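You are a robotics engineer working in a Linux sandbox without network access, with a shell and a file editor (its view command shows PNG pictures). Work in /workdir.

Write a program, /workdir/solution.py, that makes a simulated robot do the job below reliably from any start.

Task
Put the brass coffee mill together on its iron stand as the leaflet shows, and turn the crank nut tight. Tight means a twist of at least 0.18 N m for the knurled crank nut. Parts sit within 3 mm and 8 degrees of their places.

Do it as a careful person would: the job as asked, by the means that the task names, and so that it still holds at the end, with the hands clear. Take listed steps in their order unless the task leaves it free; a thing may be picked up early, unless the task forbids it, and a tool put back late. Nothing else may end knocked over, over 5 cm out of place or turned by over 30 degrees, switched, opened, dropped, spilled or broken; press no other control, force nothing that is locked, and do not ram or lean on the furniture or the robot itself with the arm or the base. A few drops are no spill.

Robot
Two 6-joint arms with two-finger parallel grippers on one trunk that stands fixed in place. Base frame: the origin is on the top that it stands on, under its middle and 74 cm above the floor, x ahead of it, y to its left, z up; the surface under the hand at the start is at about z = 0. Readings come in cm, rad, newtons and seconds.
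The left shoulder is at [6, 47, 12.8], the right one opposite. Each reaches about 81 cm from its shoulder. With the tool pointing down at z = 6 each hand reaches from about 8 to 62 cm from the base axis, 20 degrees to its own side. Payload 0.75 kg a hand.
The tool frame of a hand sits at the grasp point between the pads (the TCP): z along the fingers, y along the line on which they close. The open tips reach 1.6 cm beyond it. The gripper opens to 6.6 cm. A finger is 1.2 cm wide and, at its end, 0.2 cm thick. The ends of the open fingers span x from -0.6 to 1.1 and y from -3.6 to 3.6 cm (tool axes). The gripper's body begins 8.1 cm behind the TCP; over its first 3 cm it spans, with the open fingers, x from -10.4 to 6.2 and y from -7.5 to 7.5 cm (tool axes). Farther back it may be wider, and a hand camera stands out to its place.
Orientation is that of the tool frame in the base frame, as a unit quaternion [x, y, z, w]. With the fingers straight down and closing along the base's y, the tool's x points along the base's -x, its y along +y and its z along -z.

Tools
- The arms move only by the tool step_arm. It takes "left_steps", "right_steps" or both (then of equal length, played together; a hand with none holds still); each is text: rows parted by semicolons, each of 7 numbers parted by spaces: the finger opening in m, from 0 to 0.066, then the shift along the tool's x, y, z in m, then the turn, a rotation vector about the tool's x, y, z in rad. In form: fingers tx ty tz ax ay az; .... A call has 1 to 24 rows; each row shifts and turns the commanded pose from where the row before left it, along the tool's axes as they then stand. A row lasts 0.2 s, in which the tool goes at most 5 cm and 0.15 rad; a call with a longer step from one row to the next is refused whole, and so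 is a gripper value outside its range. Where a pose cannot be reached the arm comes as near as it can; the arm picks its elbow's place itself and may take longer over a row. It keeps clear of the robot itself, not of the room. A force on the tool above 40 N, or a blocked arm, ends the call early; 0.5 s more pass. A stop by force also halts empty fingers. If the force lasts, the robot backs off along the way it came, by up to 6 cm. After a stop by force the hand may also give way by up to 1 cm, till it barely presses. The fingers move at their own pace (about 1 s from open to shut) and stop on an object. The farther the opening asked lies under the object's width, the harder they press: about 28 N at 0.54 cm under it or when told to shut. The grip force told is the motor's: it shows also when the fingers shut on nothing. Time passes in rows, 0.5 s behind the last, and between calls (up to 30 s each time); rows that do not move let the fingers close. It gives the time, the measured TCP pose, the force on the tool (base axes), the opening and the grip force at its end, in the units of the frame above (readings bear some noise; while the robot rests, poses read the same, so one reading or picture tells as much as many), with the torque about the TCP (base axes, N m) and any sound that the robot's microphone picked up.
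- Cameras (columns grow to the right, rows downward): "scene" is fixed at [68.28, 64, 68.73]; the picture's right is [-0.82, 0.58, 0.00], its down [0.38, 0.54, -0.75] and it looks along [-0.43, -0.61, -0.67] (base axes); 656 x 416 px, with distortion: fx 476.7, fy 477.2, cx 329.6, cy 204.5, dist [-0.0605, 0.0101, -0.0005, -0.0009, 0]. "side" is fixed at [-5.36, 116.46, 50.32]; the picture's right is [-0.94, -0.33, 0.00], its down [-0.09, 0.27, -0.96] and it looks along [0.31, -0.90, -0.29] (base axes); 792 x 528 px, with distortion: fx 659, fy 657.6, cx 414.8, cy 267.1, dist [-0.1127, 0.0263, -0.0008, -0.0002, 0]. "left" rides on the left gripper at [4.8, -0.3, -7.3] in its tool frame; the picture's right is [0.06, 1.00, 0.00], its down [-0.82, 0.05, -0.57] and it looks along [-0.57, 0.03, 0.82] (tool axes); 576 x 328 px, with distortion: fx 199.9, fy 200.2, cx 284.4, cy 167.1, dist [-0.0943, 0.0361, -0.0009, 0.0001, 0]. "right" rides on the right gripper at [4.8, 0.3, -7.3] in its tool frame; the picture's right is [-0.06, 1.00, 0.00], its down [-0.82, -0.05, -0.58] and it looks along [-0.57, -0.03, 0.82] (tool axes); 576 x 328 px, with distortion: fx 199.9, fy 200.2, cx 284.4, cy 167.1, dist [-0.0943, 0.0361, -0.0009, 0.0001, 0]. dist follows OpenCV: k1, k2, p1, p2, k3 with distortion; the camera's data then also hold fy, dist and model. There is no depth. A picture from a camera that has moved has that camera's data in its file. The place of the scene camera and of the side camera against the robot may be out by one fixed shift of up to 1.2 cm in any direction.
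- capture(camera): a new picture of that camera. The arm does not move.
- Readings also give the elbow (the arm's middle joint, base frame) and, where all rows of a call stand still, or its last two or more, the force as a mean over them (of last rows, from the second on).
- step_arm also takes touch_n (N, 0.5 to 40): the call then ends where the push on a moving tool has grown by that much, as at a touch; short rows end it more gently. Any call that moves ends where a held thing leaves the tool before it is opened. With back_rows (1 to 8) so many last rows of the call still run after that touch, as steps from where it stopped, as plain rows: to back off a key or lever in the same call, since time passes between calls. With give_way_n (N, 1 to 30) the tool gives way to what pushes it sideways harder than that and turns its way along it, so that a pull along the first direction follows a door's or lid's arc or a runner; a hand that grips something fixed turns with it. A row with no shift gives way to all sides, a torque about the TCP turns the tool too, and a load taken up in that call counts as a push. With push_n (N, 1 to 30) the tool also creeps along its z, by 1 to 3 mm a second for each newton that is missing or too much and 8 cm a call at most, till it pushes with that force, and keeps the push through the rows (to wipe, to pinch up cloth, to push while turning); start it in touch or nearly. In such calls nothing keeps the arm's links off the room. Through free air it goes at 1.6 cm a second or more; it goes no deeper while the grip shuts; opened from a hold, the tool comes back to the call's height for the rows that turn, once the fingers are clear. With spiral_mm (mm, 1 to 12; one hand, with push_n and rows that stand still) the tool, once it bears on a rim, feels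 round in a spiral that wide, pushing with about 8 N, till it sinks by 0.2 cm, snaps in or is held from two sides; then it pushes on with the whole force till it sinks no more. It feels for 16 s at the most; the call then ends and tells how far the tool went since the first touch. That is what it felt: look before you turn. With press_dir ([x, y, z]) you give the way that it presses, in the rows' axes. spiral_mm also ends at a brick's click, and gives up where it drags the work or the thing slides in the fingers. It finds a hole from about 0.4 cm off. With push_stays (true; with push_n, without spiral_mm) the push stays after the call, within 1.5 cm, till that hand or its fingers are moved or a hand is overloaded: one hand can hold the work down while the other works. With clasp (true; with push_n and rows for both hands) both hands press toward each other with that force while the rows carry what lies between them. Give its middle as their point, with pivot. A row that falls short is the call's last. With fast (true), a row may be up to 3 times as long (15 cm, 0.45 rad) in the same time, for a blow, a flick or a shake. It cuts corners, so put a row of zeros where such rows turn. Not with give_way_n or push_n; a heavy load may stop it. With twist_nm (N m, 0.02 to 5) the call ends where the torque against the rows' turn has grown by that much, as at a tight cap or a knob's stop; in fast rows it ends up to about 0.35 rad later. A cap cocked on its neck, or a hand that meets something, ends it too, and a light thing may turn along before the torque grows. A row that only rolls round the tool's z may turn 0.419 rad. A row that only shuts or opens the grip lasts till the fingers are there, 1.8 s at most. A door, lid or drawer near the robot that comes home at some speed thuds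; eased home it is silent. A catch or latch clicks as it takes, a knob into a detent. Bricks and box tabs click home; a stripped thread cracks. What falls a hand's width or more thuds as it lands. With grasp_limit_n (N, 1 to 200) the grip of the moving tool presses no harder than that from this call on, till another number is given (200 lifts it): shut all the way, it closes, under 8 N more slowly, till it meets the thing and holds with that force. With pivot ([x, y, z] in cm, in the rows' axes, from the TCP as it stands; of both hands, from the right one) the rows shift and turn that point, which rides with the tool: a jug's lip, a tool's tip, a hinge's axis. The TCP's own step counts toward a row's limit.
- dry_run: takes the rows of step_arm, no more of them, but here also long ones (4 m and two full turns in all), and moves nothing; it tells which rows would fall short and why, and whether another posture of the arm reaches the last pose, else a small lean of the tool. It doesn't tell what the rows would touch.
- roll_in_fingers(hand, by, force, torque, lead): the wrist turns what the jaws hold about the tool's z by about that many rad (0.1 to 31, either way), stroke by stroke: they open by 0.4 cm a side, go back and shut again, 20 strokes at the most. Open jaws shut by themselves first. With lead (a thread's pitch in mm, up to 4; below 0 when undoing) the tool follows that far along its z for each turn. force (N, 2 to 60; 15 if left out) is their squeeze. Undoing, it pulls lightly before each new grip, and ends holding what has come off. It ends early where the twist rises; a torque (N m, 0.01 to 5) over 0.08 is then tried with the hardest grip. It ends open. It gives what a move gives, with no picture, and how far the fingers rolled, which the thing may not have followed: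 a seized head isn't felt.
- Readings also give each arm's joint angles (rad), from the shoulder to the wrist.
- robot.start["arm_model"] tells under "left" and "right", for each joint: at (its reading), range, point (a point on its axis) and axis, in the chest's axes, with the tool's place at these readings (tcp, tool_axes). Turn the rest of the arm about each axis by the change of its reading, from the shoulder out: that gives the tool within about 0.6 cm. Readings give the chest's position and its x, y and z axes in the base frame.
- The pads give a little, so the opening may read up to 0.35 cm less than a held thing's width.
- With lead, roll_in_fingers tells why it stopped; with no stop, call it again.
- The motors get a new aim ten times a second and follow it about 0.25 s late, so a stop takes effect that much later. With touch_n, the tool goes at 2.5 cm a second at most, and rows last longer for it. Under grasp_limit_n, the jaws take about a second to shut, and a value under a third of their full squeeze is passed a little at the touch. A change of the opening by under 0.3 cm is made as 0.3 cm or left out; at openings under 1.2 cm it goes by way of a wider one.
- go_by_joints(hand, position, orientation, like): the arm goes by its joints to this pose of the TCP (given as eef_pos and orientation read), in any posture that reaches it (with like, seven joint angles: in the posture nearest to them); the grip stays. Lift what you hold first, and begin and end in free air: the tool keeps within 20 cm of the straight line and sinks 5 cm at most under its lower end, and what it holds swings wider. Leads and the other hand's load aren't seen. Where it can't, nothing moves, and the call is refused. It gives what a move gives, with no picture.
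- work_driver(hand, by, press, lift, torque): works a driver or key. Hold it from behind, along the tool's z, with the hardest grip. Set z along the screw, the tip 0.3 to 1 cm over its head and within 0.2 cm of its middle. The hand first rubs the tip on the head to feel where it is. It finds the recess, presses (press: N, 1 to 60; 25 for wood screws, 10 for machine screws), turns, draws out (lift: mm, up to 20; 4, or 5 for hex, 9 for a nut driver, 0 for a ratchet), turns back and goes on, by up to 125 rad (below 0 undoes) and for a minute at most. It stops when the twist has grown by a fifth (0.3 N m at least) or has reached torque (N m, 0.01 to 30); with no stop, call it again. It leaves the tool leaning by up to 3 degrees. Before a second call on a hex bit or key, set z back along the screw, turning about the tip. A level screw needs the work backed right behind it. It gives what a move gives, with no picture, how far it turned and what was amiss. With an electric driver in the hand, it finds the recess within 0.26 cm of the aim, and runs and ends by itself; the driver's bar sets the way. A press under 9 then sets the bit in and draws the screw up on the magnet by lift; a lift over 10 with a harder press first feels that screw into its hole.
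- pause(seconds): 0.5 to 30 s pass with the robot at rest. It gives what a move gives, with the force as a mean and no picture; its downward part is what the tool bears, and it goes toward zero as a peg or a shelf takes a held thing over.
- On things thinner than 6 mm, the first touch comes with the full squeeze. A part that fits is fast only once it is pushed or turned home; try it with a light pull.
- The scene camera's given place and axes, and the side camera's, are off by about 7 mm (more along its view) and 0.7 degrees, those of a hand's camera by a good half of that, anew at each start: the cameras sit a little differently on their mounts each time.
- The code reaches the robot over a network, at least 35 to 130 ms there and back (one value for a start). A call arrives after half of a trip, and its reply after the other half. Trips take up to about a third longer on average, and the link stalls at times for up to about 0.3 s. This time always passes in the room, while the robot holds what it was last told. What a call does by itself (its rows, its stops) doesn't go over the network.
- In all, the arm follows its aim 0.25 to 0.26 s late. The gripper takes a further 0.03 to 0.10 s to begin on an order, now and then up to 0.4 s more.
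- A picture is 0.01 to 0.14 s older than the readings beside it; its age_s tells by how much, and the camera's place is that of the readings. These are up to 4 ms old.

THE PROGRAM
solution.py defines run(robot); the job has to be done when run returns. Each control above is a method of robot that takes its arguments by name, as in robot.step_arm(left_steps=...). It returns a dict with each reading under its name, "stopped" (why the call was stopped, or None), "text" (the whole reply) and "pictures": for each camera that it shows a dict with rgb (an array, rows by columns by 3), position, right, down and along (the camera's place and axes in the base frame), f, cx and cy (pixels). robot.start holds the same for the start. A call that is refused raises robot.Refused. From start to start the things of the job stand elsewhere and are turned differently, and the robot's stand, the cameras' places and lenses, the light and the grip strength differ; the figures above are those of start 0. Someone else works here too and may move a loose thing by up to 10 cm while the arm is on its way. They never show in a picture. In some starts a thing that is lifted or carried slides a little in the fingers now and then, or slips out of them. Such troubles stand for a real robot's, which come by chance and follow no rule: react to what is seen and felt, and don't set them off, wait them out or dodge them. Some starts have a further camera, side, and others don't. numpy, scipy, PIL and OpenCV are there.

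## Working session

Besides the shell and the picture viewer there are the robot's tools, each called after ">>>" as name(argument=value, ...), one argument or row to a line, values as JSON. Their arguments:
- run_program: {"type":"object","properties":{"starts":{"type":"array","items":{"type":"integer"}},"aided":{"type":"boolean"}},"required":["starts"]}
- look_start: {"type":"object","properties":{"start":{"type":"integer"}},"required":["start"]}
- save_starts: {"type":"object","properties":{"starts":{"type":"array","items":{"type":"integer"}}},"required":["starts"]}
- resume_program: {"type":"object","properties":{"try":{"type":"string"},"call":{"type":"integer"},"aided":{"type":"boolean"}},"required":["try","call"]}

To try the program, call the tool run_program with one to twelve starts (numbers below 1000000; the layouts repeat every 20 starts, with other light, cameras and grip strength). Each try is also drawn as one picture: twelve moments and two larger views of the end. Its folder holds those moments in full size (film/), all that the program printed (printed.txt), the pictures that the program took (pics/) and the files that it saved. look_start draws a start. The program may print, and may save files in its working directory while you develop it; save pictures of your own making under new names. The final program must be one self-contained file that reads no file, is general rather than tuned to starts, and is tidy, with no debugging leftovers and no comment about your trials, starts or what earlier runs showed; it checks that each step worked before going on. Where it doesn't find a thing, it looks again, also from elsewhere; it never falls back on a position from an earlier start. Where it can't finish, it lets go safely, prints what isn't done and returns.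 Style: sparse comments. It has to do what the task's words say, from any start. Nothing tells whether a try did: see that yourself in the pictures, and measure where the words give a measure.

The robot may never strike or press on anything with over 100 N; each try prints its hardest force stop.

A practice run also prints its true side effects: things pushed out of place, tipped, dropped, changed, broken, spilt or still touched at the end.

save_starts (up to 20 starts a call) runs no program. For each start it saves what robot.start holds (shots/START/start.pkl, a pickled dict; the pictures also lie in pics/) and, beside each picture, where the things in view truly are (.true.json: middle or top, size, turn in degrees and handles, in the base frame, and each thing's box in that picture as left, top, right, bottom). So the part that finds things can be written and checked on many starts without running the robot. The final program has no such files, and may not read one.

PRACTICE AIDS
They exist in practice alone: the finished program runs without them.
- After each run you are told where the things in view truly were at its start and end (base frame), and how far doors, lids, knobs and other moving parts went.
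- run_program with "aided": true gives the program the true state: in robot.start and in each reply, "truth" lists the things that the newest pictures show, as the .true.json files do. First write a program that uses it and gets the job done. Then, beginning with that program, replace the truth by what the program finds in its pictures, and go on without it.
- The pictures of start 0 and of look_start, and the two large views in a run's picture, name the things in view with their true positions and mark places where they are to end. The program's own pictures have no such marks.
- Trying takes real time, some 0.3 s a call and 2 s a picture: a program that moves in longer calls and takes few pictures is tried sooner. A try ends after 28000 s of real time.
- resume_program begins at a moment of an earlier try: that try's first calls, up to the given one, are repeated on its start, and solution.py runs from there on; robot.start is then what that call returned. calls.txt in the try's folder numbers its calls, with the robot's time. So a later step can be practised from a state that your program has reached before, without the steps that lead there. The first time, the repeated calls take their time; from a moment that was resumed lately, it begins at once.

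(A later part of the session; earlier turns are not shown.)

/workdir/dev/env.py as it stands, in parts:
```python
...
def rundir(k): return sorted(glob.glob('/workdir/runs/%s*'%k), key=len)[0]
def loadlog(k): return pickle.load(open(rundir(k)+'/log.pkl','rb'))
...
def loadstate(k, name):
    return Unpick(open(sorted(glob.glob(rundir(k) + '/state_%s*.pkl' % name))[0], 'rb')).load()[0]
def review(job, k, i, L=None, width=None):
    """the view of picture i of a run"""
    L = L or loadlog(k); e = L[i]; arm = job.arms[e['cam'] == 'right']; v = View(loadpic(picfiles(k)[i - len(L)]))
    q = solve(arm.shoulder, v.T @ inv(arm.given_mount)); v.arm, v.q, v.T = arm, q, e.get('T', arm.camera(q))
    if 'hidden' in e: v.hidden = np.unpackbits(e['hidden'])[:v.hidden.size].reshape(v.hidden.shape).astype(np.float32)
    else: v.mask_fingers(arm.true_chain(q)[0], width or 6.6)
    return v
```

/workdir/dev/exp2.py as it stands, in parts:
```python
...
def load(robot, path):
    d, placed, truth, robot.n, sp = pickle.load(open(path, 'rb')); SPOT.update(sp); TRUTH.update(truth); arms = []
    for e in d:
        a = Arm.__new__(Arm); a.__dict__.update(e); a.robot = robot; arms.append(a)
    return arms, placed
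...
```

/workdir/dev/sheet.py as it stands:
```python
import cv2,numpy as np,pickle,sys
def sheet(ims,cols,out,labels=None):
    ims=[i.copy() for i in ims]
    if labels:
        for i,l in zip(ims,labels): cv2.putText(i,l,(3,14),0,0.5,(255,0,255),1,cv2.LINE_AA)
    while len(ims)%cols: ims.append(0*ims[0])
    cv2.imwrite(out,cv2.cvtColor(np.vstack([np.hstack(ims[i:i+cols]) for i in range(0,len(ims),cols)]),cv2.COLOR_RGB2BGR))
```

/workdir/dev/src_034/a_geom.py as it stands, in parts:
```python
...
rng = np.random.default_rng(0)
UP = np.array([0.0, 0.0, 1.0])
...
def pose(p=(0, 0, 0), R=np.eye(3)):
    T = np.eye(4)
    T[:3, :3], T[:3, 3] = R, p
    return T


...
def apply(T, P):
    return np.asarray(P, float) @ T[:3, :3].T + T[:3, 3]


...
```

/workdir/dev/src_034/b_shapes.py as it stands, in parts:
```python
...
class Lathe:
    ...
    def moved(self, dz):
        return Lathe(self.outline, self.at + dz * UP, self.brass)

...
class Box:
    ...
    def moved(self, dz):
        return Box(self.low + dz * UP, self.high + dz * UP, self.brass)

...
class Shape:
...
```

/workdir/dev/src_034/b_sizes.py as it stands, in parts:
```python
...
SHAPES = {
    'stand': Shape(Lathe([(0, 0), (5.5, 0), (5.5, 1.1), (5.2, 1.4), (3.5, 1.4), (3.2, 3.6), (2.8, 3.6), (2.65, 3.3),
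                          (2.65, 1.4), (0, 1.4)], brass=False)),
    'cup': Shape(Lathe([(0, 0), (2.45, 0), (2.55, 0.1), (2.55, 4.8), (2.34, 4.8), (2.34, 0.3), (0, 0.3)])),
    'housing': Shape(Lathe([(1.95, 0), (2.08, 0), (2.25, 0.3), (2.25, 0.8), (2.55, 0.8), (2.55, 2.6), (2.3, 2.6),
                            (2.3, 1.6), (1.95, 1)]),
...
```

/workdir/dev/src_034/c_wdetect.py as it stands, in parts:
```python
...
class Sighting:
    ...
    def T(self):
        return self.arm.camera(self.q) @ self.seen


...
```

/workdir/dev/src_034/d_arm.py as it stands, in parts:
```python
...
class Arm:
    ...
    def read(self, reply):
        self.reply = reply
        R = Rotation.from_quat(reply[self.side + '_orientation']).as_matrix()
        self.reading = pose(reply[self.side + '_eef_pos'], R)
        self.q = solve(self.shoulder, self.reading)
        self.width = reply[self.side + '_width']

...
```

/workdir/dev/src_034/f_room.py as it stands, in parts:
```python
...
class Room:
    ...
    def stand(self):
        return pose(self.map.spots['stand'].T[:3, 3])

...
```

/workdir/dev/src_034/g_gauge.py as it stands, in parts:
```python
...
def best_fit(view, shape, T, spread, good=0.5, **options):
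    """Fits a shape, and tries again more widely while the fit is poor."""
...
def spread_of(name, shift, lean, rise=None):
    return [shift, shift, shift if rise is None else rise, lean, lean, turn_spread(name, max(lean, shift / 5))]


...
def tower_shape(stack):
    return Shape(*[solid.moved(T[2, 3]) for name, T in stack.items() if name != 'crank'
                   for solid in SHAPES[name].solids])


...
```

View /workdir/runs/034_start33/film.png

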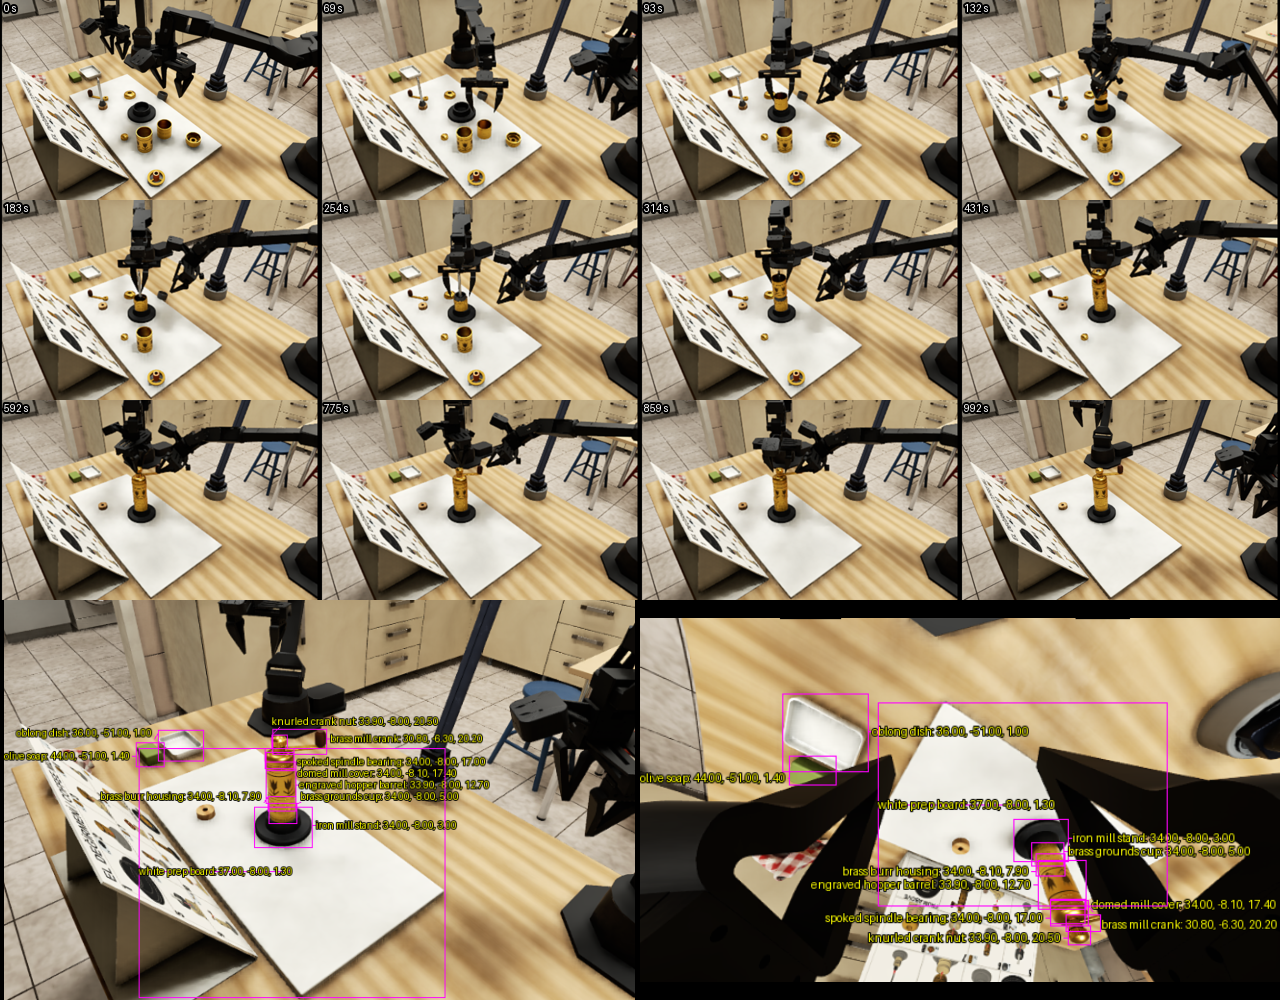

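```bash
cd /workdir && echo == 31; awk '/CHECKPOINT nut/{f=1} f' runs/034_start31/printed.txt | head -42 | cut -c1-190; echo == 33; grep -n -B8 -A10 "missed the nut" runs/034_start33/printed.txt | cut -c1-190; echo == 20; grep -n -B6 -A8 "cup has fallen" runs/034_start20/printed.txt | cut -c1-190
```

```text
== 31
[541] CHECKPOINT nut t 504 cpu 65
[541] grip nut left lean 10/10 cost 0.0 [-1.    0.41  1.69  0.01  0.85 -0.03]
[544] sight nut [ 0.14 -0.06 -0.17] tilt 0 score 0.74 like 0.34
[546] sight nut [ 0.02 -0.01  0.01] tilt 0 score 0.77 like 0.37
[549] grasp miss [-0.01 -0.01 -0.  ]
[552] held nut 2.32 [-0.1  -0.03  0.03] tilt 1 score 0.65 | true [31.6, 7.6, 5.6] t1 y13
[555] gauge nut crank [-1.56  3.65  2.56] t3.1 true [-1.54  3.71  2.69] t1/6 [[58, 71, 60], [61, 50, 52]] 
[558] gauge nut crank [ 0.15 -0.09  2.14] t1.2 true [0.13 0.05 2.27] t4/6 [[53, 75, 63], [61, 50, 42]] 
[562] gauge nut crank [0.06 0.03 0.79] t0.2 true [0.02 0.17 0.86] t3/6 [[53, 69, 61], [61, 52, 49]] 
[569] lowered to 19.42 of 19.00
[571] gauge nut crank [-0.06  0.31  0.14] t1.5 true [-0.07  0.5   0.09] t3/5 [[55, 71, 65], [62, 49, 46]] 
[573] gauge nut crank [-0.05  0.38  0.14] t1.7 true [-0.08  0.5   0.1 ] t3/5 [[56, 66, 65], [60, 48, 46]] 
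[577] gauge nut crank [ 0.09 -0.1   0.43] t0.9 true [ 0.13 -0.01  0.49] t3/6 [[51, 70, 60], [61, 47, 46]] 
[598] lowered to 19.17 of 19.00
[600] gauge nut crank [ 0.11 -0.18 -0.18] t2.3 true [ 0.05 -0.09 -0.09] t1/6 [[51, 73, 66], [61, 49, 48]] 
[604] gauge nut crank [ 0.04 -0.05  0.16] t3.8 true [0.04 0.06 0.2 ] t1/7 [[53, 70, 76], [62, 53, 53]] 
[604] CHECKPOINT tighten t 558 cpu 68
[604] post left 0 2.1 -0.3 turn -60 cost 5.8
[610] sight nut [-1.09 -0.36  0.37] tilt 4 score 0.41 like 0.01
Setback: the nut is not where it was
[610] setback
[614] CHECKPOINT nut t 576 cpu 68
[618] gauge nut crank [-0.04 -0.06  0.17] t2.7 true [-0.01 -0.01  0.14] t1/7 [[64, 63, 67], [63, 48, 48]] 
[618] CHECKPOINT tighten t 581 cpu 69
[618] post left 0 2.1 -0.3 turn -60 cost 5.8
[625] sight nut [-1.05 -0.35  0.21] tilt 1 score 0.39 like 0.00
Setback: the nut is not where it was
[625] setback
[629] CHECKPOINT nut t 602 cpu 69
[633] gauge nut crank [-0.3  -0.02  0.23] t1.6 true [0.   0.   0.12] t1/7 [[64, 67, 45], [65, 49, 47]] 
[633] CHECKPOINT tighten t 607 cpu 70
[633] post left 0 2.1 -0.1 turn -60 cost 6.2
[639] sight nut [-0.32 -1.16  0.97] tilt 1 score 0.42 like 0.02
Setback: the nut is not where it was
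[639] setback
[643] CHECKPOINT nut t 626 cpu 71
[647] gauge nut crank [-0.1   0.04  0.21] t1.9 true [-0.   -0.    0.11] t1/7 [[63, 65, 74], [63, 48, 50]] 
[647] CHECKPOINT tighten t 632 cpu 71
[647] post left 0 2.1 -0.3 turn -60 cost 5.8
[653] sight nut [ 0.45  0.37 -0.19] tilt 0 score 0.75 like 0.35
[658] nut [17.52  3.06 20.07] 0.75 [-0.02 -0.03 -0.1 ] 2.45 | n-c -96 cr 88 t6 [17.4, 2.6, 21.1]
[659] stroke 136 total 136 twist 0.02 friction 0.10 proof 0.00 2.45 
== 33
161-[711] stroke 112 total 1454 twist 0.02 friction 0.09 proof 0.00 2.32 
162-[717] nut [34.86 -6.86 19.75] 0.78 [ 0.    0.03 -0.19] 2.52 | n-c -19 cr 155 t9 [34.1, -7.9, 20.7]
163-[718] stroke 112 total 1566 twist 0.01 friction 0.09 proof 0.00 2.5 
164-[723] nut [34.85 -6.9  19.74] 0.73 [ 0.01 -0.01 -0.04] 2.32 | n-c -133 cr 155 t8 [34.2, -8.0, 20.7]
165-[724] stroke 112 total 1677 twist 0.03 friction 0.09 proof 0.00 2.32 
166-[729] nut [34.85 -6.88 19.68] 0.76 [-0.05  0.02  0.06] 2.52 | n-c 114 cr 156 t7 [34.1, -7.9, 20.7]
167-[730] stroke 112 total 1789 twist -0.03 friction 0.09 proof 0.00 2.5 
168-[737] nut [34.84 -6.91 19.69] 0.72 [-0.51  1.97  1.8 ] 0.0 | n-c 2 cr 159 t7 [33.9, -7.9, 20.6]
169:Setback: the fingers have missed the nut
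170-[737] setback
171-[741] CHECKPOINT tighten t 764 cpu 63
172-[748] sight nut [-0.13  0.04  0.  ] tilt 0 score 0.63 like 0.23
173-[754] nut [34.7  -6.86 19.71] 0.72 [-0.01 -0.01 -0.29] 2.32 | n-c 3 cr 156 t7 [34.0, -7.9, 20.6]
174-[755] stroke 112 total 112 twist -0.02 friction 0.09 proof 0.00 2.32 
175-[762] nut [34.68 -6.86 19.7 ] 0.73 [-0.03 -0.04  0.26] 2.52 | n-c -110 cr 156 t6 [34.0, -7.9, 20.6]
176-[763] stroke 112 total 224 twist -0.00 friction 0.09 proof 0.00 2.5 
177-[770] nut [34.68 -6.92 19.64] 0.73 [-0.02 -0.12  0.18] 2.34 | n-c 136 cr 157 t4 [34.1, -8.0, 20.6]
178-[771] stroke 112 total 335 twist -0.02 friction 0.09 proof 0.00 2.34 
179-[778] nut [34.62 -6.98 19.6 ] 0.71 [-0.    0.    0.07] 2.5 | n-c 25 cr 156 t3 [33.9, -8.0, 20.6]
== 20
3-[26] CHECKPOINT cup t 58 cpu 44
4-[26] grip cup left lean 20/20 cost 0.4 [-0.36 -0.12  2.4  -0.15  0.52 -0.95]
5-[29] sight cup [ 0.1  -0.06  0.18] tilt 23 score 0.67 like 0.27
6-[31] sight cup [-0.    0.01 -0.01] tilt 23 score 0.69 like 0.29
7-[34] grasp miss [-0.   -0.01 -0.12]
8-[36]   STOPPED stopped in row 4 (left hand): the held thing left the tool
9:Setback: the cup has fallen
10-[36] setback
11-[37]   STOPPED stopped in row 1 (left hand): the held thing left the tool
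12-[38] CHECKPOINT cup t 76 cpu 44
13-[40] map cup 0.22 t19 e0.4
14-[42] map cup 0.42 t18 e0.4
15-[44] map cup 0.49 t17 e0.4
16-[46] map cup 0.68 t18 e0.3
17-[53] verdict cup 434:t18,y92(0.68) 266:t162,y-90(0.70) 238:t40,y80(0.54) 208:t161,y-93(0.69) 123:t55,y100(0.55) | true [36.3, 34.0, 3.1] t18 y-28
```

```bash
cd /workdir && for k in 37 23; do echo == $k; grep -n -B6 -A8 "nut is not where" runs/034_start$k/printed.txt | cut -c1-190; done; for k in 22 27 30 37 38 39 20 23 34 31 33 36; do grep -m1 "\] map" runs/034_start$k/printed.txt | cut -c1-220; done
```

```text
== 37
112-[509] lowered to 17.61 of 17.60
113-[511] gauge crank spindle [ 0.04 -0.02 -0.87] t3.4 true [ 0.12 -0.1  -0.93] t2/1 [[65, 39, 71], [68, 27, 68]] 
114-[515] gauge crank spindle [-0.   -0.09 -0.05] t6.0 true [ 0.2  -0.15 -0.11] t5/1 [[66, 46, 72], [68, 25, 69]] 
115-[515] CHECKPOINT nut t 533 cpu 71
116-[515] grip nut right lean 20/20 cost 1.2 [ 0.86  0.59  1.43 -0.36  0.84  0.91]
117-[517] sight nut [-0.02  0.32  0.04] tilt 0 score 0.13 like 0.00
118:Setback: the nut is not where it was
119-[517] setback
120-[519] CHECKPOINT nut t 540 cpu 71
121-[521] map nut 0.39 e0.3
122-[523] map nut 0.47 e0.3
123-[525] map nut 0.72 e0.2
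124-[525] grip nut right lean 20/20 cost 0.8 [ 0.85  0.55  1.5   0.19  0.77 -0.7 ]
125-[527] sight nut [-0.04  0.1  -0.24] tilt 1 score 0.70 like 0.30
126-[529] sight nut [0.   0.04 0.02] tilt 1 score 0.79 like 0.39
== 23
115-[546] lowered to 17.58 of 17.60
116-[548] gauge crank spindle [-0.04 -0.16 -0.91] t2.6 true [ 0.15  0.17 -1.01] t2/2 [[62, 19, 65], [68, 22, 69]] 
117-[552] gauge crank spindle [-0.09 -0.03 -0.07] t6.5 true [-0.05  0.02 -0.09] t6/1 [[64, 34, 60], [65, 22, 65]] 
118-[552] CHECKPOINT nut t 530 cpu 71
119-[552] grip nut right lean 10/10 cost 2.1 [ 0.82  0.52  1.51  0.18  1.22 -2.18]
120-[555] sight nut [-0.04  0.01  0.01] tilt 0 score 0.01 like 0.00
121:Setback: the nut is not where it was
122-[555] setback
123-[557] CHECKPOINT nut t 541 cpu 72
124-[559] map nut 0.38 e1.4
125-[561] map nut 0.54 e1.1
126-[563] map nut 0.71 e1.1
127-[563] grip nut right lean 10/8 cost 0.6 [ 0.76  0.54  1.48  0.13  1.06 -0.89]
128-[565] sight nut [-0.05  0.28 -0.42] tilt 7 score 0.68 like 0.28
129-[567] sight nut [-0.04  0.08 -0.11] tilt 5 score 0.72 like 0.32
[24] map stand 0.99 e0.6, cup 1.20 e0.5, housing 1.05 e0.4, spindle 0.89 e0.7, ring 0.90 t30 e0.5, barrel 1.15 e0.5, bearing 0.73 t25 e0.5, cover 0.84 e0.6, crank 0.97 e0.7, nut 0.86 e0.6
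[24] map stand 0.95 e0.6, cup 0.98 e0.8, housing 0.87 e0.6, spindle 0.82 e0.8, ring 0.88 e0.4, barrel 1.07 e0.8, bearing 0.70 e0.9, cover 0.97 e0.6, crank 0.80 e0.8, nut 0.87 e0.7
[24] map stand 0.92 e0.8, cup 0.98 e1.0, housing 0.61 e1.1, spindle 0.87 e0.8, ring 0.93 t31 e0.7, barrel 1.09 e1.0, bearing 1.15 e1.1, cover 0.39 e0.6, crank 0.79 e0.7, nut 0.60 e0.6
[24] map stand 0.88 e0.1, cup 0.72 e0.3, housing 0.57 e0.2, spindle 0.94 e0.2, ring 1.10 e0.1, barrel 1.01 e0.3, bearing 1.05 e0.3, cover 0.96 e0.4, crank 0.47 e0.3, nut 0.54 e0.2
[24] map stand 0.82 e0.1, cup 0.67 t27 e0.3, housing 0.67 e0.3, spindle 0.71 e0.4, ring 0.80 e0.3, barrel 0.96 e0.0, bearing 0.66 e0.2, cover 0.95 e0.5, crank 0.79 e0.5, nut 0.81 e0.2
[24] map stand 0.95 e0.5, cup 0.77 t21 e0.4, housing 0.38 t19 e0.8, spindle 0.93 e0.7, ring 1.05 t26 e0.3, barrel 1.16 e0.6, bearing 0.40 e1.1, cover 1.00 t19 e0.9, crank 1.03 e0.7, nut 0.89 e0.7
[24] map stand 0.98 e0.3, cup 0.65 t21 e0.3, housing 0.92 e0.3, spindle 0.59 e0.6, ring 0.83 e0.3, barrel 1.17 e0.3, bearing 0.87 e0.4, cover 0.97 e0.4, crank 0.99 e0.3, nut 0.91 e0.4
[24] map stand 0.84 e1.1, cup 0.82 e1.3, housing 0.62 e1.3, spindle 0.54 e1.2, ring 0.99 e0.9, barrel 1.06 e1.3, bearing 1.04 e1.4, cover 0.58 e0.7, crank 0.87 e0.9, nut 0.78 e1.1
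[24] map stand 0.98 e0.4, cup 0.83 e0.3, housing 0.28 e28.1, spindle 1.01 e0.5, ring 0.93 e0.2, barrel 1.03 e0.5, bearing 1.02 e0.6, cover 1.04 e0.5, crank 0.77 e0.4, nut 0.96 e0.5
[24] map stand 0.92 e0.3, cup 0.64 e0.4, housing 0.38 e0.6, spindle 0.83 e0.3, ring 0.89 t22 e0.6, barrel 0.83 e0.3, bearing 0.83 t29 e0.4, cover 0.87 t23 e0.3, crank 0.91 e0.2, nut 0.95 e0.3
[24] map stand 1.00 e1.1, cup 1.20 e1.0, housing 1.01 e0.7, spindle 0.92 e1.6, ring 1.02 t23 e1.0, barrel 1.14 e1.1, bearing 1.01 e1.1, cover 0.95 e1.3, crank 0.46 e1.4, nut 0.64 e1.3
[24] map stand 0.94 e0.4, cup 1.14 e0.3, housing 0.79 e0.3, spindle 1.23 e0.6, ring 0.82 e0.4, barrel 1.10 e0.5, bearing 1.05 e0.4, cover 0.64 t19 e0.7, crank 0.80 e0.5, nut 0.86 e0.4
```

```bash
cd /workdir && cat dev/mv.py; cat dev/ovs.py; python3 dev/mv.py 034_start33 722 741 | cut -c1-250
```

```text
import pickle,sys,glob,numpy as np
np.set_printoptions(suppress=True,linewidth=200,precision=1,formatter={'float':lambda v:'%6.1f'%v})
M=pickle.load(open(sorted(glob.glob('/workdir/runs/%s*'%sys.argv[1]))[0]+'/moves.pkl','rb'))
a,b=int(sys.argv[2]),int(sys.argv[3])
for m in M:
    if a<=m['n']<b: print(m['n'],m['side'][0],len(m['aims']),'daim',(m['aims'][-1]-m['aim0'])*1e3,'dq',(m['q']-m['q0'])*1e3,'lag',(m['aims'][-1]-m['q'])*1e3)
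"""usage: ovs.py run cols call... : pictures with their fits; -z crops round the fits"""
exec(open('/workdir/dev/env.py').read())
a = [x for x in sys.argv[1:] if x != '-z']; k, cols = a[0], int(a[1]); L = loadlog(k); F = picfiles(k)[-len(L):]; ims, labs = [], []
for c in map(int, a[2:]):
    i = min(range(len(L)), key=lambda i: abs(L[i]['call'] - c)); e = L[i]; im = loadpic(F[i])['rgb']
    im = (255 * (im / 255.) ** 0.7).astype(np.uint8); s, o = 1, np.zeros(2)
    if '-z' in sys.argv:
        U = np.vstack([f['uv'] for f in e['fits'][-1:]] + [[[288, 164]]] * (not e['fits'] or not len(e['fits'][-1]['uv']))); o = np.clip(U.mean(0) - 80, 0, (416, 168)).astype(int); s = 3
        im = cv2.resize(im[o[1]:o[1] + 160, o[0]:o[0] + 160], None, fx=3, fy=3, interpolation=cv2.INTER_CUBIC)
    for f, col in zip(e['fits'][::-1], [(0, 255, 0), (0, 255, 255), (80, 80, 255)]):
        for (u, v), w in zip(f['uv'], f['w']): cv2.circle(im, (int((u - o[0] + .5) * s), int((v - o[1] + .5) * s)), 0 if s == 1 else 1, col if w > 0.4 else (255, 0, 0), -1)
    ims.append(im); labs.append('%d %s %s' % (e['call'], e['cam'][0], ' '.join('%.2f' % f['score'] for f in e['fits'])))
f = min(1, 1500 / cols / ims[0].shape[1])
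sheet([cv2.resize(i, None, fx=f, fy=f, interpolation=cv2.INTER_AREA) for i in ims], cols, '/workdir/pics/s.png', labs)
722 r 1 daim [   0.0    0.0    0.0    0.0    0.0    0.0] dq [   0.0   -0.0   -0.6   -1.7    1.7   -0.3] lag [   9.5   33.9  -82.7    6.4   44.3   12.7]
723 r 14 daim [   0.0   -0.0   -0.6  -13.6   28.7 1958.0] dq [  -1.0   -1.8    3.1  -14.9   21.4 1945.4] lag [  10.5   35.6  -86.4    7.7   51.6   25.4]
724 r 1 daim [   0.0    0.0    0.0    0.0    0.0    0.0] dq [  -0.3   -2.3    3.4    0.4   -3.1    7.0] lag [  10.8   37.9  -89.8    7.3   54.7   18.3]
725 r 5 daim [  -0.3   -2.3    3.4   12.3  -29.9 -1945.0] dq [  -0.5   -1.2    1.3   12.5  -21.5 -1928.6] lag [  11.0   36.8  -87.7    7.2   46.2    1.9]
727 r 1 daim [   0.0    0.0    0.0    6.7   -3.9    6.2] dq [   0.7   -1.0    1.2    5.4   -5.1   -0.8] lag [  10.4   35.1  -84.4    9.0   44.0   15.4]
728 r 1 daim [   0.0    0.0    0.0    0.0    0.0    0.0] dq [  -0.6   -0.8    0.9    4.5   -0.7    0.3] lag [  11.0   35.9  -85.3    4.4   44.7   15.1]
729 r 14 daim [  -0.6   -0.8    0.9   -6.9   26.5 1958.9] dq [  -2.2   -4.2    7.6  -13.2   16.0 1947.6] lag [  12.6   39.4  -92.0   10.7   55.1   26.4]
730 r 1 daim [   0.0    0.0    0.0    0.0    0.0    0.0] dq [  -0.6   -0.5    0.5    2.3    0.0    7.1] lag [  13.2   39.9  -92.5    8.4   55.1   19.3]
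731 r 5 daim [  -0.6   -0.5    0.5   13.8  -27.1 -1948.3] dq [   0.2    0.6    1.0   16.7  -17.3 -1928.9] lag [  12.3   38.7  -93.0    5.5   45.3   -0.1]
733 r 4 daim [  25.1   29.5  -33.4  -39.4   14.5  -49.9] dq [  21.9    4.3  -18.3  -35.1    8.0  -47.7] lag [  16.2   64.4 -108.8    1.1   53.0    3.8]
734 r 1 daim [  13.1   39.1  -93.7    5.4   46.6    6.0] dq [  11.1   41.0  -92.4   -1.0   49.9   -0.8] lag [   2.0   -1.8   -1.3    6.4   -3.3    6.7]
735 r 1 daim [  11.1   41.0  -92.4   -1.0   49.9   -0.8] dq [   8.1   33.2  -82.2    2.4   37.9   -0.0] lag [   5.0    5.9  -11.5    2.9    8.6    6.0]
736 r 1 daim [   0.0    0.0    0.0    0.0    0.0    0.0] dq [   5.3    6.6  -15.4   -4.0    6.7    1.4] lag [  -5.3   -6.6   15.4    4.0   -6.7   -1.4]
737 l 1 daim [   0.0    0.0    0.0    0.0    0.0    0.0] dq [   0.0    0.0    0.0    0.0    0.0    0.0] lag [   3.0    0.9   -3.5  -21.5    0.8   18.5]
738 l 4 daim [ -34.6 -124.7   65.8   -6.2   60.1    1.7] dq [ -29.9 -109.3   54.8  -14.9   60.2    9.0] lag [  -1.7  -14.5    7.5  -12.8    0.7   11.1]
739 r 1 daim [   0.0    0.0    0.0    0.0    0.0    0.0] dq [  -0.4    2.0   -3.1    1.1    2.8   -0.1] lag [  -5.4   -8.5   17.8    2.8   -8.7   -1.8]
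740 r 4 daim [  -0.4  -86.3  -13.5    1.1   86.3   -0.1] dq [   0.9  -71.5    7.0    1.2   77.8   -3.6] lag [  -6.7  -23.4   -2.7    2.7   -0.2    1.6]
```

```bash
cd /workdir && python3 dev/ovs.py 034_start31 2 610 625 639 653
```

```text
(no output)
```

View /workdir/pics/s.png

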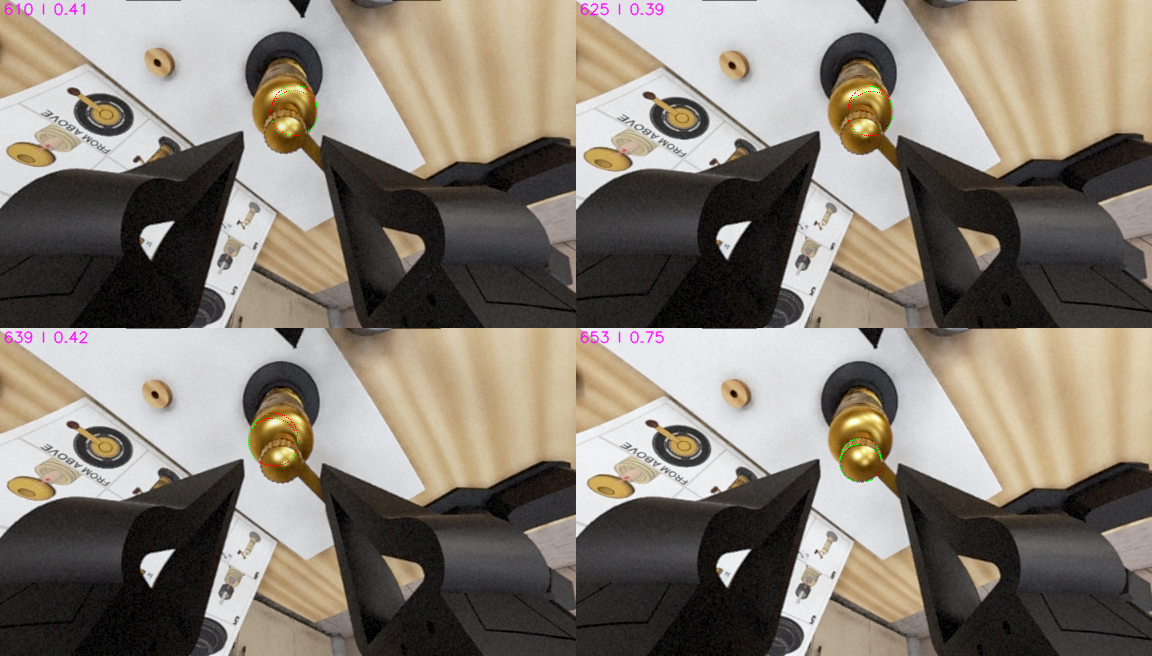

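```bash
cd /workdir && cat > dev/t28.py <<'E'
exec(open('/workdir/dev/env.py').read())
import re
for k in sys.argv[1:]:
    M = pickle.load(open(rundir(k) + '/moves.pkl', 'rb'))
    big = [(m['n'], m['side'][0], round(np.abs(m['aims'][-1] - m['q']).max(), 2)) for m in M if np.abs(m['aims'][-1] - m['q']).max() > 0.08 and not m['stopped']]
    print(k, len(big), big[:3], big[-2:])
E
python3 dev/t28.py $(ls runs | grep -E "^03[234]_")
cat > dev/t29.py <<'E'
exec(open('/workdir/dev/env.py').read())
import re
for k in sys.argv[1:]:
    L = loadlog(k); text = open(rundir(k) + '/printed.txt').read(); marks = [int(c) for c in re.findall(r'\[(\d+)\] CHECKPOINT tighten', text)]
    for c, d, sc in re.findall(r'\[(\d+)\] sight nut \[(.*?)\] tilt \d+ score (\S+)', text):
        c = int(c)
        if not marks or c < marks[0]: continue
        m = max(x for x in marks if x < c); job = loadstate(k, 'tighten_%d' % m); job.arms = job.room.arms; room = job.room
        i = [e['call'] for e in L].index(c); v = review(job, k, i, L); old = L[i]['fits'][0]['T'][:3, 3]; guess = old - np.array(d.split(), float)
        out = []
        for rep in range(3):
            g = guess + rng.normal(size=3) * 0.3 * (rep > 0)
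            crown = Shape(*SHAPES['nut'].solids, *SHAPES['cover'].solids[0:0], SHAPES['cover'].solids[0].moved(15.4 - (g[2] - room.stand[2, 3])))
            stack = dict(room.stack); h = g[2] - room.stand[2, 3] if rep == 0 else h; stack['nut'] = pose(h * UP)
            t = best_fit(v, tower_shape(stack), pose(g - h * UP), spread_of('stand', 0.5, 0.015, 0.3), 0.5)
            f = best_fit(v, SHAPES['nut'], pose(apply(t.T, h * UP)), spread_of('nut', 0.2, 0.02, 0.15), 0.5)
            out.append('%.2f %.2f %s' % (t.score, f.score, (f.T[:3, 3] - old).round(2)))
        print(k, c, d, sc, '|', ' | '.join(out))
E
python3 dev/t29.py $(ls runs | grep -E "^034_") 2>&1 | cut -c1-170
```

```text
032_start1 3 [(373, 'l', np.float64(0.11)), (390, 'l', np.float64(0.14)), (687, 'l', np.float64(0.12))] [(390, 'l', np.float64(0.14)), (687, 'l', np.float64(0.12))]
032_start10 0 [] []
032_start2 2 [(486, 'r', np.float64(0.12)), (500, 'r', np.float64(0.15))] [(486, 'r', np.float64(0.12)), (500, 'r', np.float64(0.15))]
032_start4 4 [(1086, 'l', np.float64(0.08)), (1091, 'l', np.float64(0.09)), (1092, 'l', np.float64(0.08))] [(1092, 'l', np.float64(0.08)), (1093, 'l', np.float64(0.08))]
032_start5 6 [(760, 'r', np.float64(0.08)), (761, 'r', np.float64(0.09)), (762, 'r', np.float64(0.09))] [(764, 'r', np.float64(0.1)), (766, 'r', np.float64(0.1))]
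032_start7 0 [] []
032_start8 0 [] []
032_start9 2 [(605, 'r', np.float64(0.15)), (620, 'r', np.float64(0.18))] [(605, 'r', np.float64(0.15)), (620, 'r', np.float64(0.18))]
033_start11 0 [] []
033_start12 0 [] []
033_start13 2 [(812, 'r', np.float64(0.12)), (828, 'r', np.float64(0.13))] [(812, 'r', np.float64(0.12)), (828, 'r', np.float64(0.13))]
033_start15 0 [] []
033_start16 0 [] []
033_start6 0 [] []
034_start20 0 [] []
034_start22 3 [(704, 'r', np.float64(0.09)), (705, 'r', np.float64(0.09)), (706, 'r', np.float64(0.09))] [(705, 'r', np.float64(0.09)), (706, 'r', np.float64(0.09))]
034_start23 0 [] []
034_start27 0 [] []
034_start30 1 [(752, 'r', np.float64(0.08))] [(752, 'r', np.float64(0.08))]
034_start31 1 [(412, 'r', np.float64(0.12))] [(412, 'r', np.float64(0.12))]
034_start33 22 [(700, 'r', np.float64(0.1)), (701, 'r', np.float64(0.09)), (702, 'r', np.float64(0.08))] [(731, 'r', np.float64(0.09)), (733, 'r', np.float64(0.11))]
034_start34 0 [] []
034_start36 0 [] []
034_start37 22 [(704, 'l', np.float64(0.08)), (705, 'l', np.float64(0.08)), (710, 'l', np.float64(0.08))] [(731, 'l', np.float64(0.09)), (732, 'l', np.float64(0.1))]
034_start38 2 [(467, 'r', np.float64(0.12)), (483, 'r', np.float64(0.17))] [(467, 'r', np.float64(0.12)), (483, 'r', np.float64(0.17))]
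034_start39 0 [] []
034_start20 594 -0.05  0.32 -0.17 0.77 | 0.68 0.76 [-0.01 -0.02  0.03] | 0.68 0.76 [-0.01 -0.02  0.03] | 0.68 0.76 [-0.01 -0.02  0.03]
034_start20 944  0.16  0.01 -0.09 0.76 | 0.67 0.76 [-0.01 -0.01  0.02] | 0.68 0.76 [-0.01 -0.01  0.02] | 0.67 0.76 [-0.01 -0.01  0.02]
034_start20 968  0.12  0.06 -0.03 0.75 | 0.69 0.75 [-0.01 -0.01  0.01] | 0.69 0.75 [-0.01 -0.01  0.01] | 0.69 0.75 [-0.   -0.01  0.01]
034_start20 988  0.01  0.03 -0.02 0.75 | 0.70 0.76 [-0.01 -0.01  0.02] | 0.70 0.75 [-0.01 -0.01  0.01] | 0.70 0.76 [-0.01 -0.01  0.01]
034_start22 551 -0.33  0.21 -0.27 0.65 | 0.67 0.67 [-0.01 -0.02  0.04] | 0.68 0.66 [-0.01 -0.01  0.04] | 0.67 0.67 [-0.02 -0.02  0.04]
034_start22 809 -0.18  0.16 -0.05 0.69 | 0.71 0.69 [-0.   -0.01  0.01] | 0.71 0.69 [-0.   -0.    0.01] | 0.71 0.67 [-0.   -0.    0.01]
034_start23 617  0.13 -0.06 -0.06 0.53 | 0.65 0.53 [-0.09 -0.04  0.19] | 0.65 0.52 [-0.09 -0.03  0.18] | 0.65 0.54 [-0.08 -0.03  0.16]
034_start23 880 -0.01  0.12 -0.07 0.47 | 0.63 0.48 [-0.02 -0.02  0.07] | 0.63 0.49 [-0.02 -0.02  0.07] | 0.63 0.48 [-0.02 -0.02  0.07]
034_start23 898  0.02  0.04 -0.04 0.49 | 0.63 0.50 [-0.03 -0.02  0.08] | 0.63 0.49 [-0.03 -0.03  0.08] | 0.63 0.50 [-0.03 -0.03  0.08]
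034_start27 754  0.14  0.11 -0.04 0.62 | 0.66 0.62 [-0.01 -0.01  0.03] | 0.66 0.62 [-0.01 -0.01  0.03] | 0.67 0.62 [-0.01 -0.01  0.03]
034_start30 634 -0.09 -0.09 -0.31 0.67 | 0.58 0.67 [-0.01 -0.03  0.07] | 0.58 0.67 [-0.01 -0.03  0.07] | 0.58 0.67 [-0.01 -0.03  0.07]
034_start30 833 -0.08 -0.01 -0.03 0.57 | 0.67 0.58 [-0.02 -0.03  0.06] | 0.67 0.58 [-0.01 -0.02  0.06] | 0.67 0.58 [-0.01 -0.02  0.06]
034_start30 856  0.05  0.02 -0.05 0.65 | 0.67 0.65 [-0.02 -0.03  0.07] | 0.67 0.66 [-0.02 -0.02  0.07] | 0.67 0.66 [-0.02 -0.02  0.06]
034_start31 610 -1.09 -0.36  0.37 0.41 | 0.72 0.73 [ 1.49  0.8  -0.51] | 0.73 0.73 [ 1.49  0.8  -0.51] | 0.73 0.73 [ 1.49  0.8  -0.51]
034_start31 625 -1.05 -0.35  0.21 0.39 | 0.72 0.74 [ 1.46  0.79 -0.33] | 0.71 0.73 [ 1.46  0.79 -0.32] | 0.71 0.74 [ 1.46  0.79 -0.33]
034_start31 639 -0.32 -1.16  0.97 0.42 | 0.72 0.75 [ 0.97  1.56 -1.11] | 0.70 0.75 [ 0.96  1.56 -1.09] | 0.72 0.75 [ 0.97  1.56 -1.11]
034_start31 653  0.45  0.37 -0.19 0.75 | 0.72 0.75 [-0.   -0.    0.01] | 0.72 0.75 [-0.   -0.    0.01] | 0.72 0.75 [-0.   -0.    0.01]
034_start33 612  0.44  0.11 -0.16 0.72 | 0.67 0.72 [-0.   -0.01  0.02] | 0.68 0.70 [-0.   -0.01  0.02] | 0.68 0.70 [-0.01 -0.01  0.02]
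034_start33 748 -0.13  0.04  0.   0.63 | 0.73 0.63 [-0.   -0.01  0.02] | 0.73 0.63 [-0.   -0.01  0.02] | 0.72 0.63 [-0.   -0.01  0.02]
034_start33 875  0.04  0.08 -0.   0.73 | 0.73 0.75 [-0.01 -0.01  0.03] | 0.73 0.75 [-0.01 -0.01  0.03] | 0.73 0.75 [-0.01 -0.01  0.03]
034_start33 891 0.   0.04 0.03 0.64 | 0.72 0.64 [-0.02 -0.02  0.05] | 0.72 0.64 [-0.02 -0.02  0.05] | 0.72 0.64 [-0.02 -0.02  0.05]
034_start33 915 -0.02 -0.03  0.08 0.68 | 0.73 0.68 [-0.01 -0.01  0.03] | 0.73 0.69 [-0.01 -0.01  0.02] | 0.73 0.69 [-0.01 -0.01  0.03]
034_start34 551  0.34  0.06 -0.26 0.73 | 0.61 0.73 [-0.   -0.01  0.02] | 0.60 0.73 [-0.   -0.01  0.03] | 0.60 0.73 [-0.   -0.01  0.03]
034_start36 604 -0.22 -0.05 -0.4  0.80 | 0.70 0.80 [-0.   -0.02  0.05] | 0.70 0.80 [-0.   -0.02  0.05] | 0.70 0.80 [-0.   -0.02  0.05]
034_start36 808 -0.05  0.02 -0.09 0.75 | 0.77 0.74 [-0.   -0.01  0.03] | 0.78 0.75 [-0.01 -0.01  0.03] | 0.78 0.74 [-0.01 -0.02  0.03]
034_start37 577  0.37  0.15 -0.   0.65 | 0.70 0.65 [-0.01 -0.01  0.02] | 0.71 0.66 [-0.01 -0.01  0.03] | 0.71 0.65 [-0.   -0.    0.02]
034_start38 596 -0.1  -0.14  0.09 0.66 | 0.52 0.66 [-0.01 -0.01  0.02] | 0.52 0.66 [-0.01 -0.01  0.02] | 0.52 0.66 [-0.01 -0.01  0.02]
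034_start38 839 -0.16  0.18 -0.2  0.55 | 0.62 0.55 [-0.01 -0.01  0.02] | 0.62 0.55 [-0.01 -0.01  0.02] | 0.62 0.55 [-0.01 -0.01  0.02]
034_start38 861 0.08 0.13 0.3  0.55 | 0.55 0.55 [-0.03 -0.02  0.05] | 0.55 0.55 [-0.03 -0.02  0.05] | 0.55 0.54 [-0.03 -0.02  0.05]
034_start39 587 -0.18 -0.19 -0.   0.74 | 0.64 0.73 [-0.01 -0.01  0.02] | 0.64 0.73 [-0.   -0.01  0.02] | 0.64 0.73 [-0.   -0.01  0.02]
034_start39 879 -0.18 -0.08 -0.04 0.73 | 0.73 0.73 [-0.    0.    0.01] | 0.73 0.73 [-0.    0.01  0.01] | 0.73 0.73 [-0.    0.01  0.01]
```

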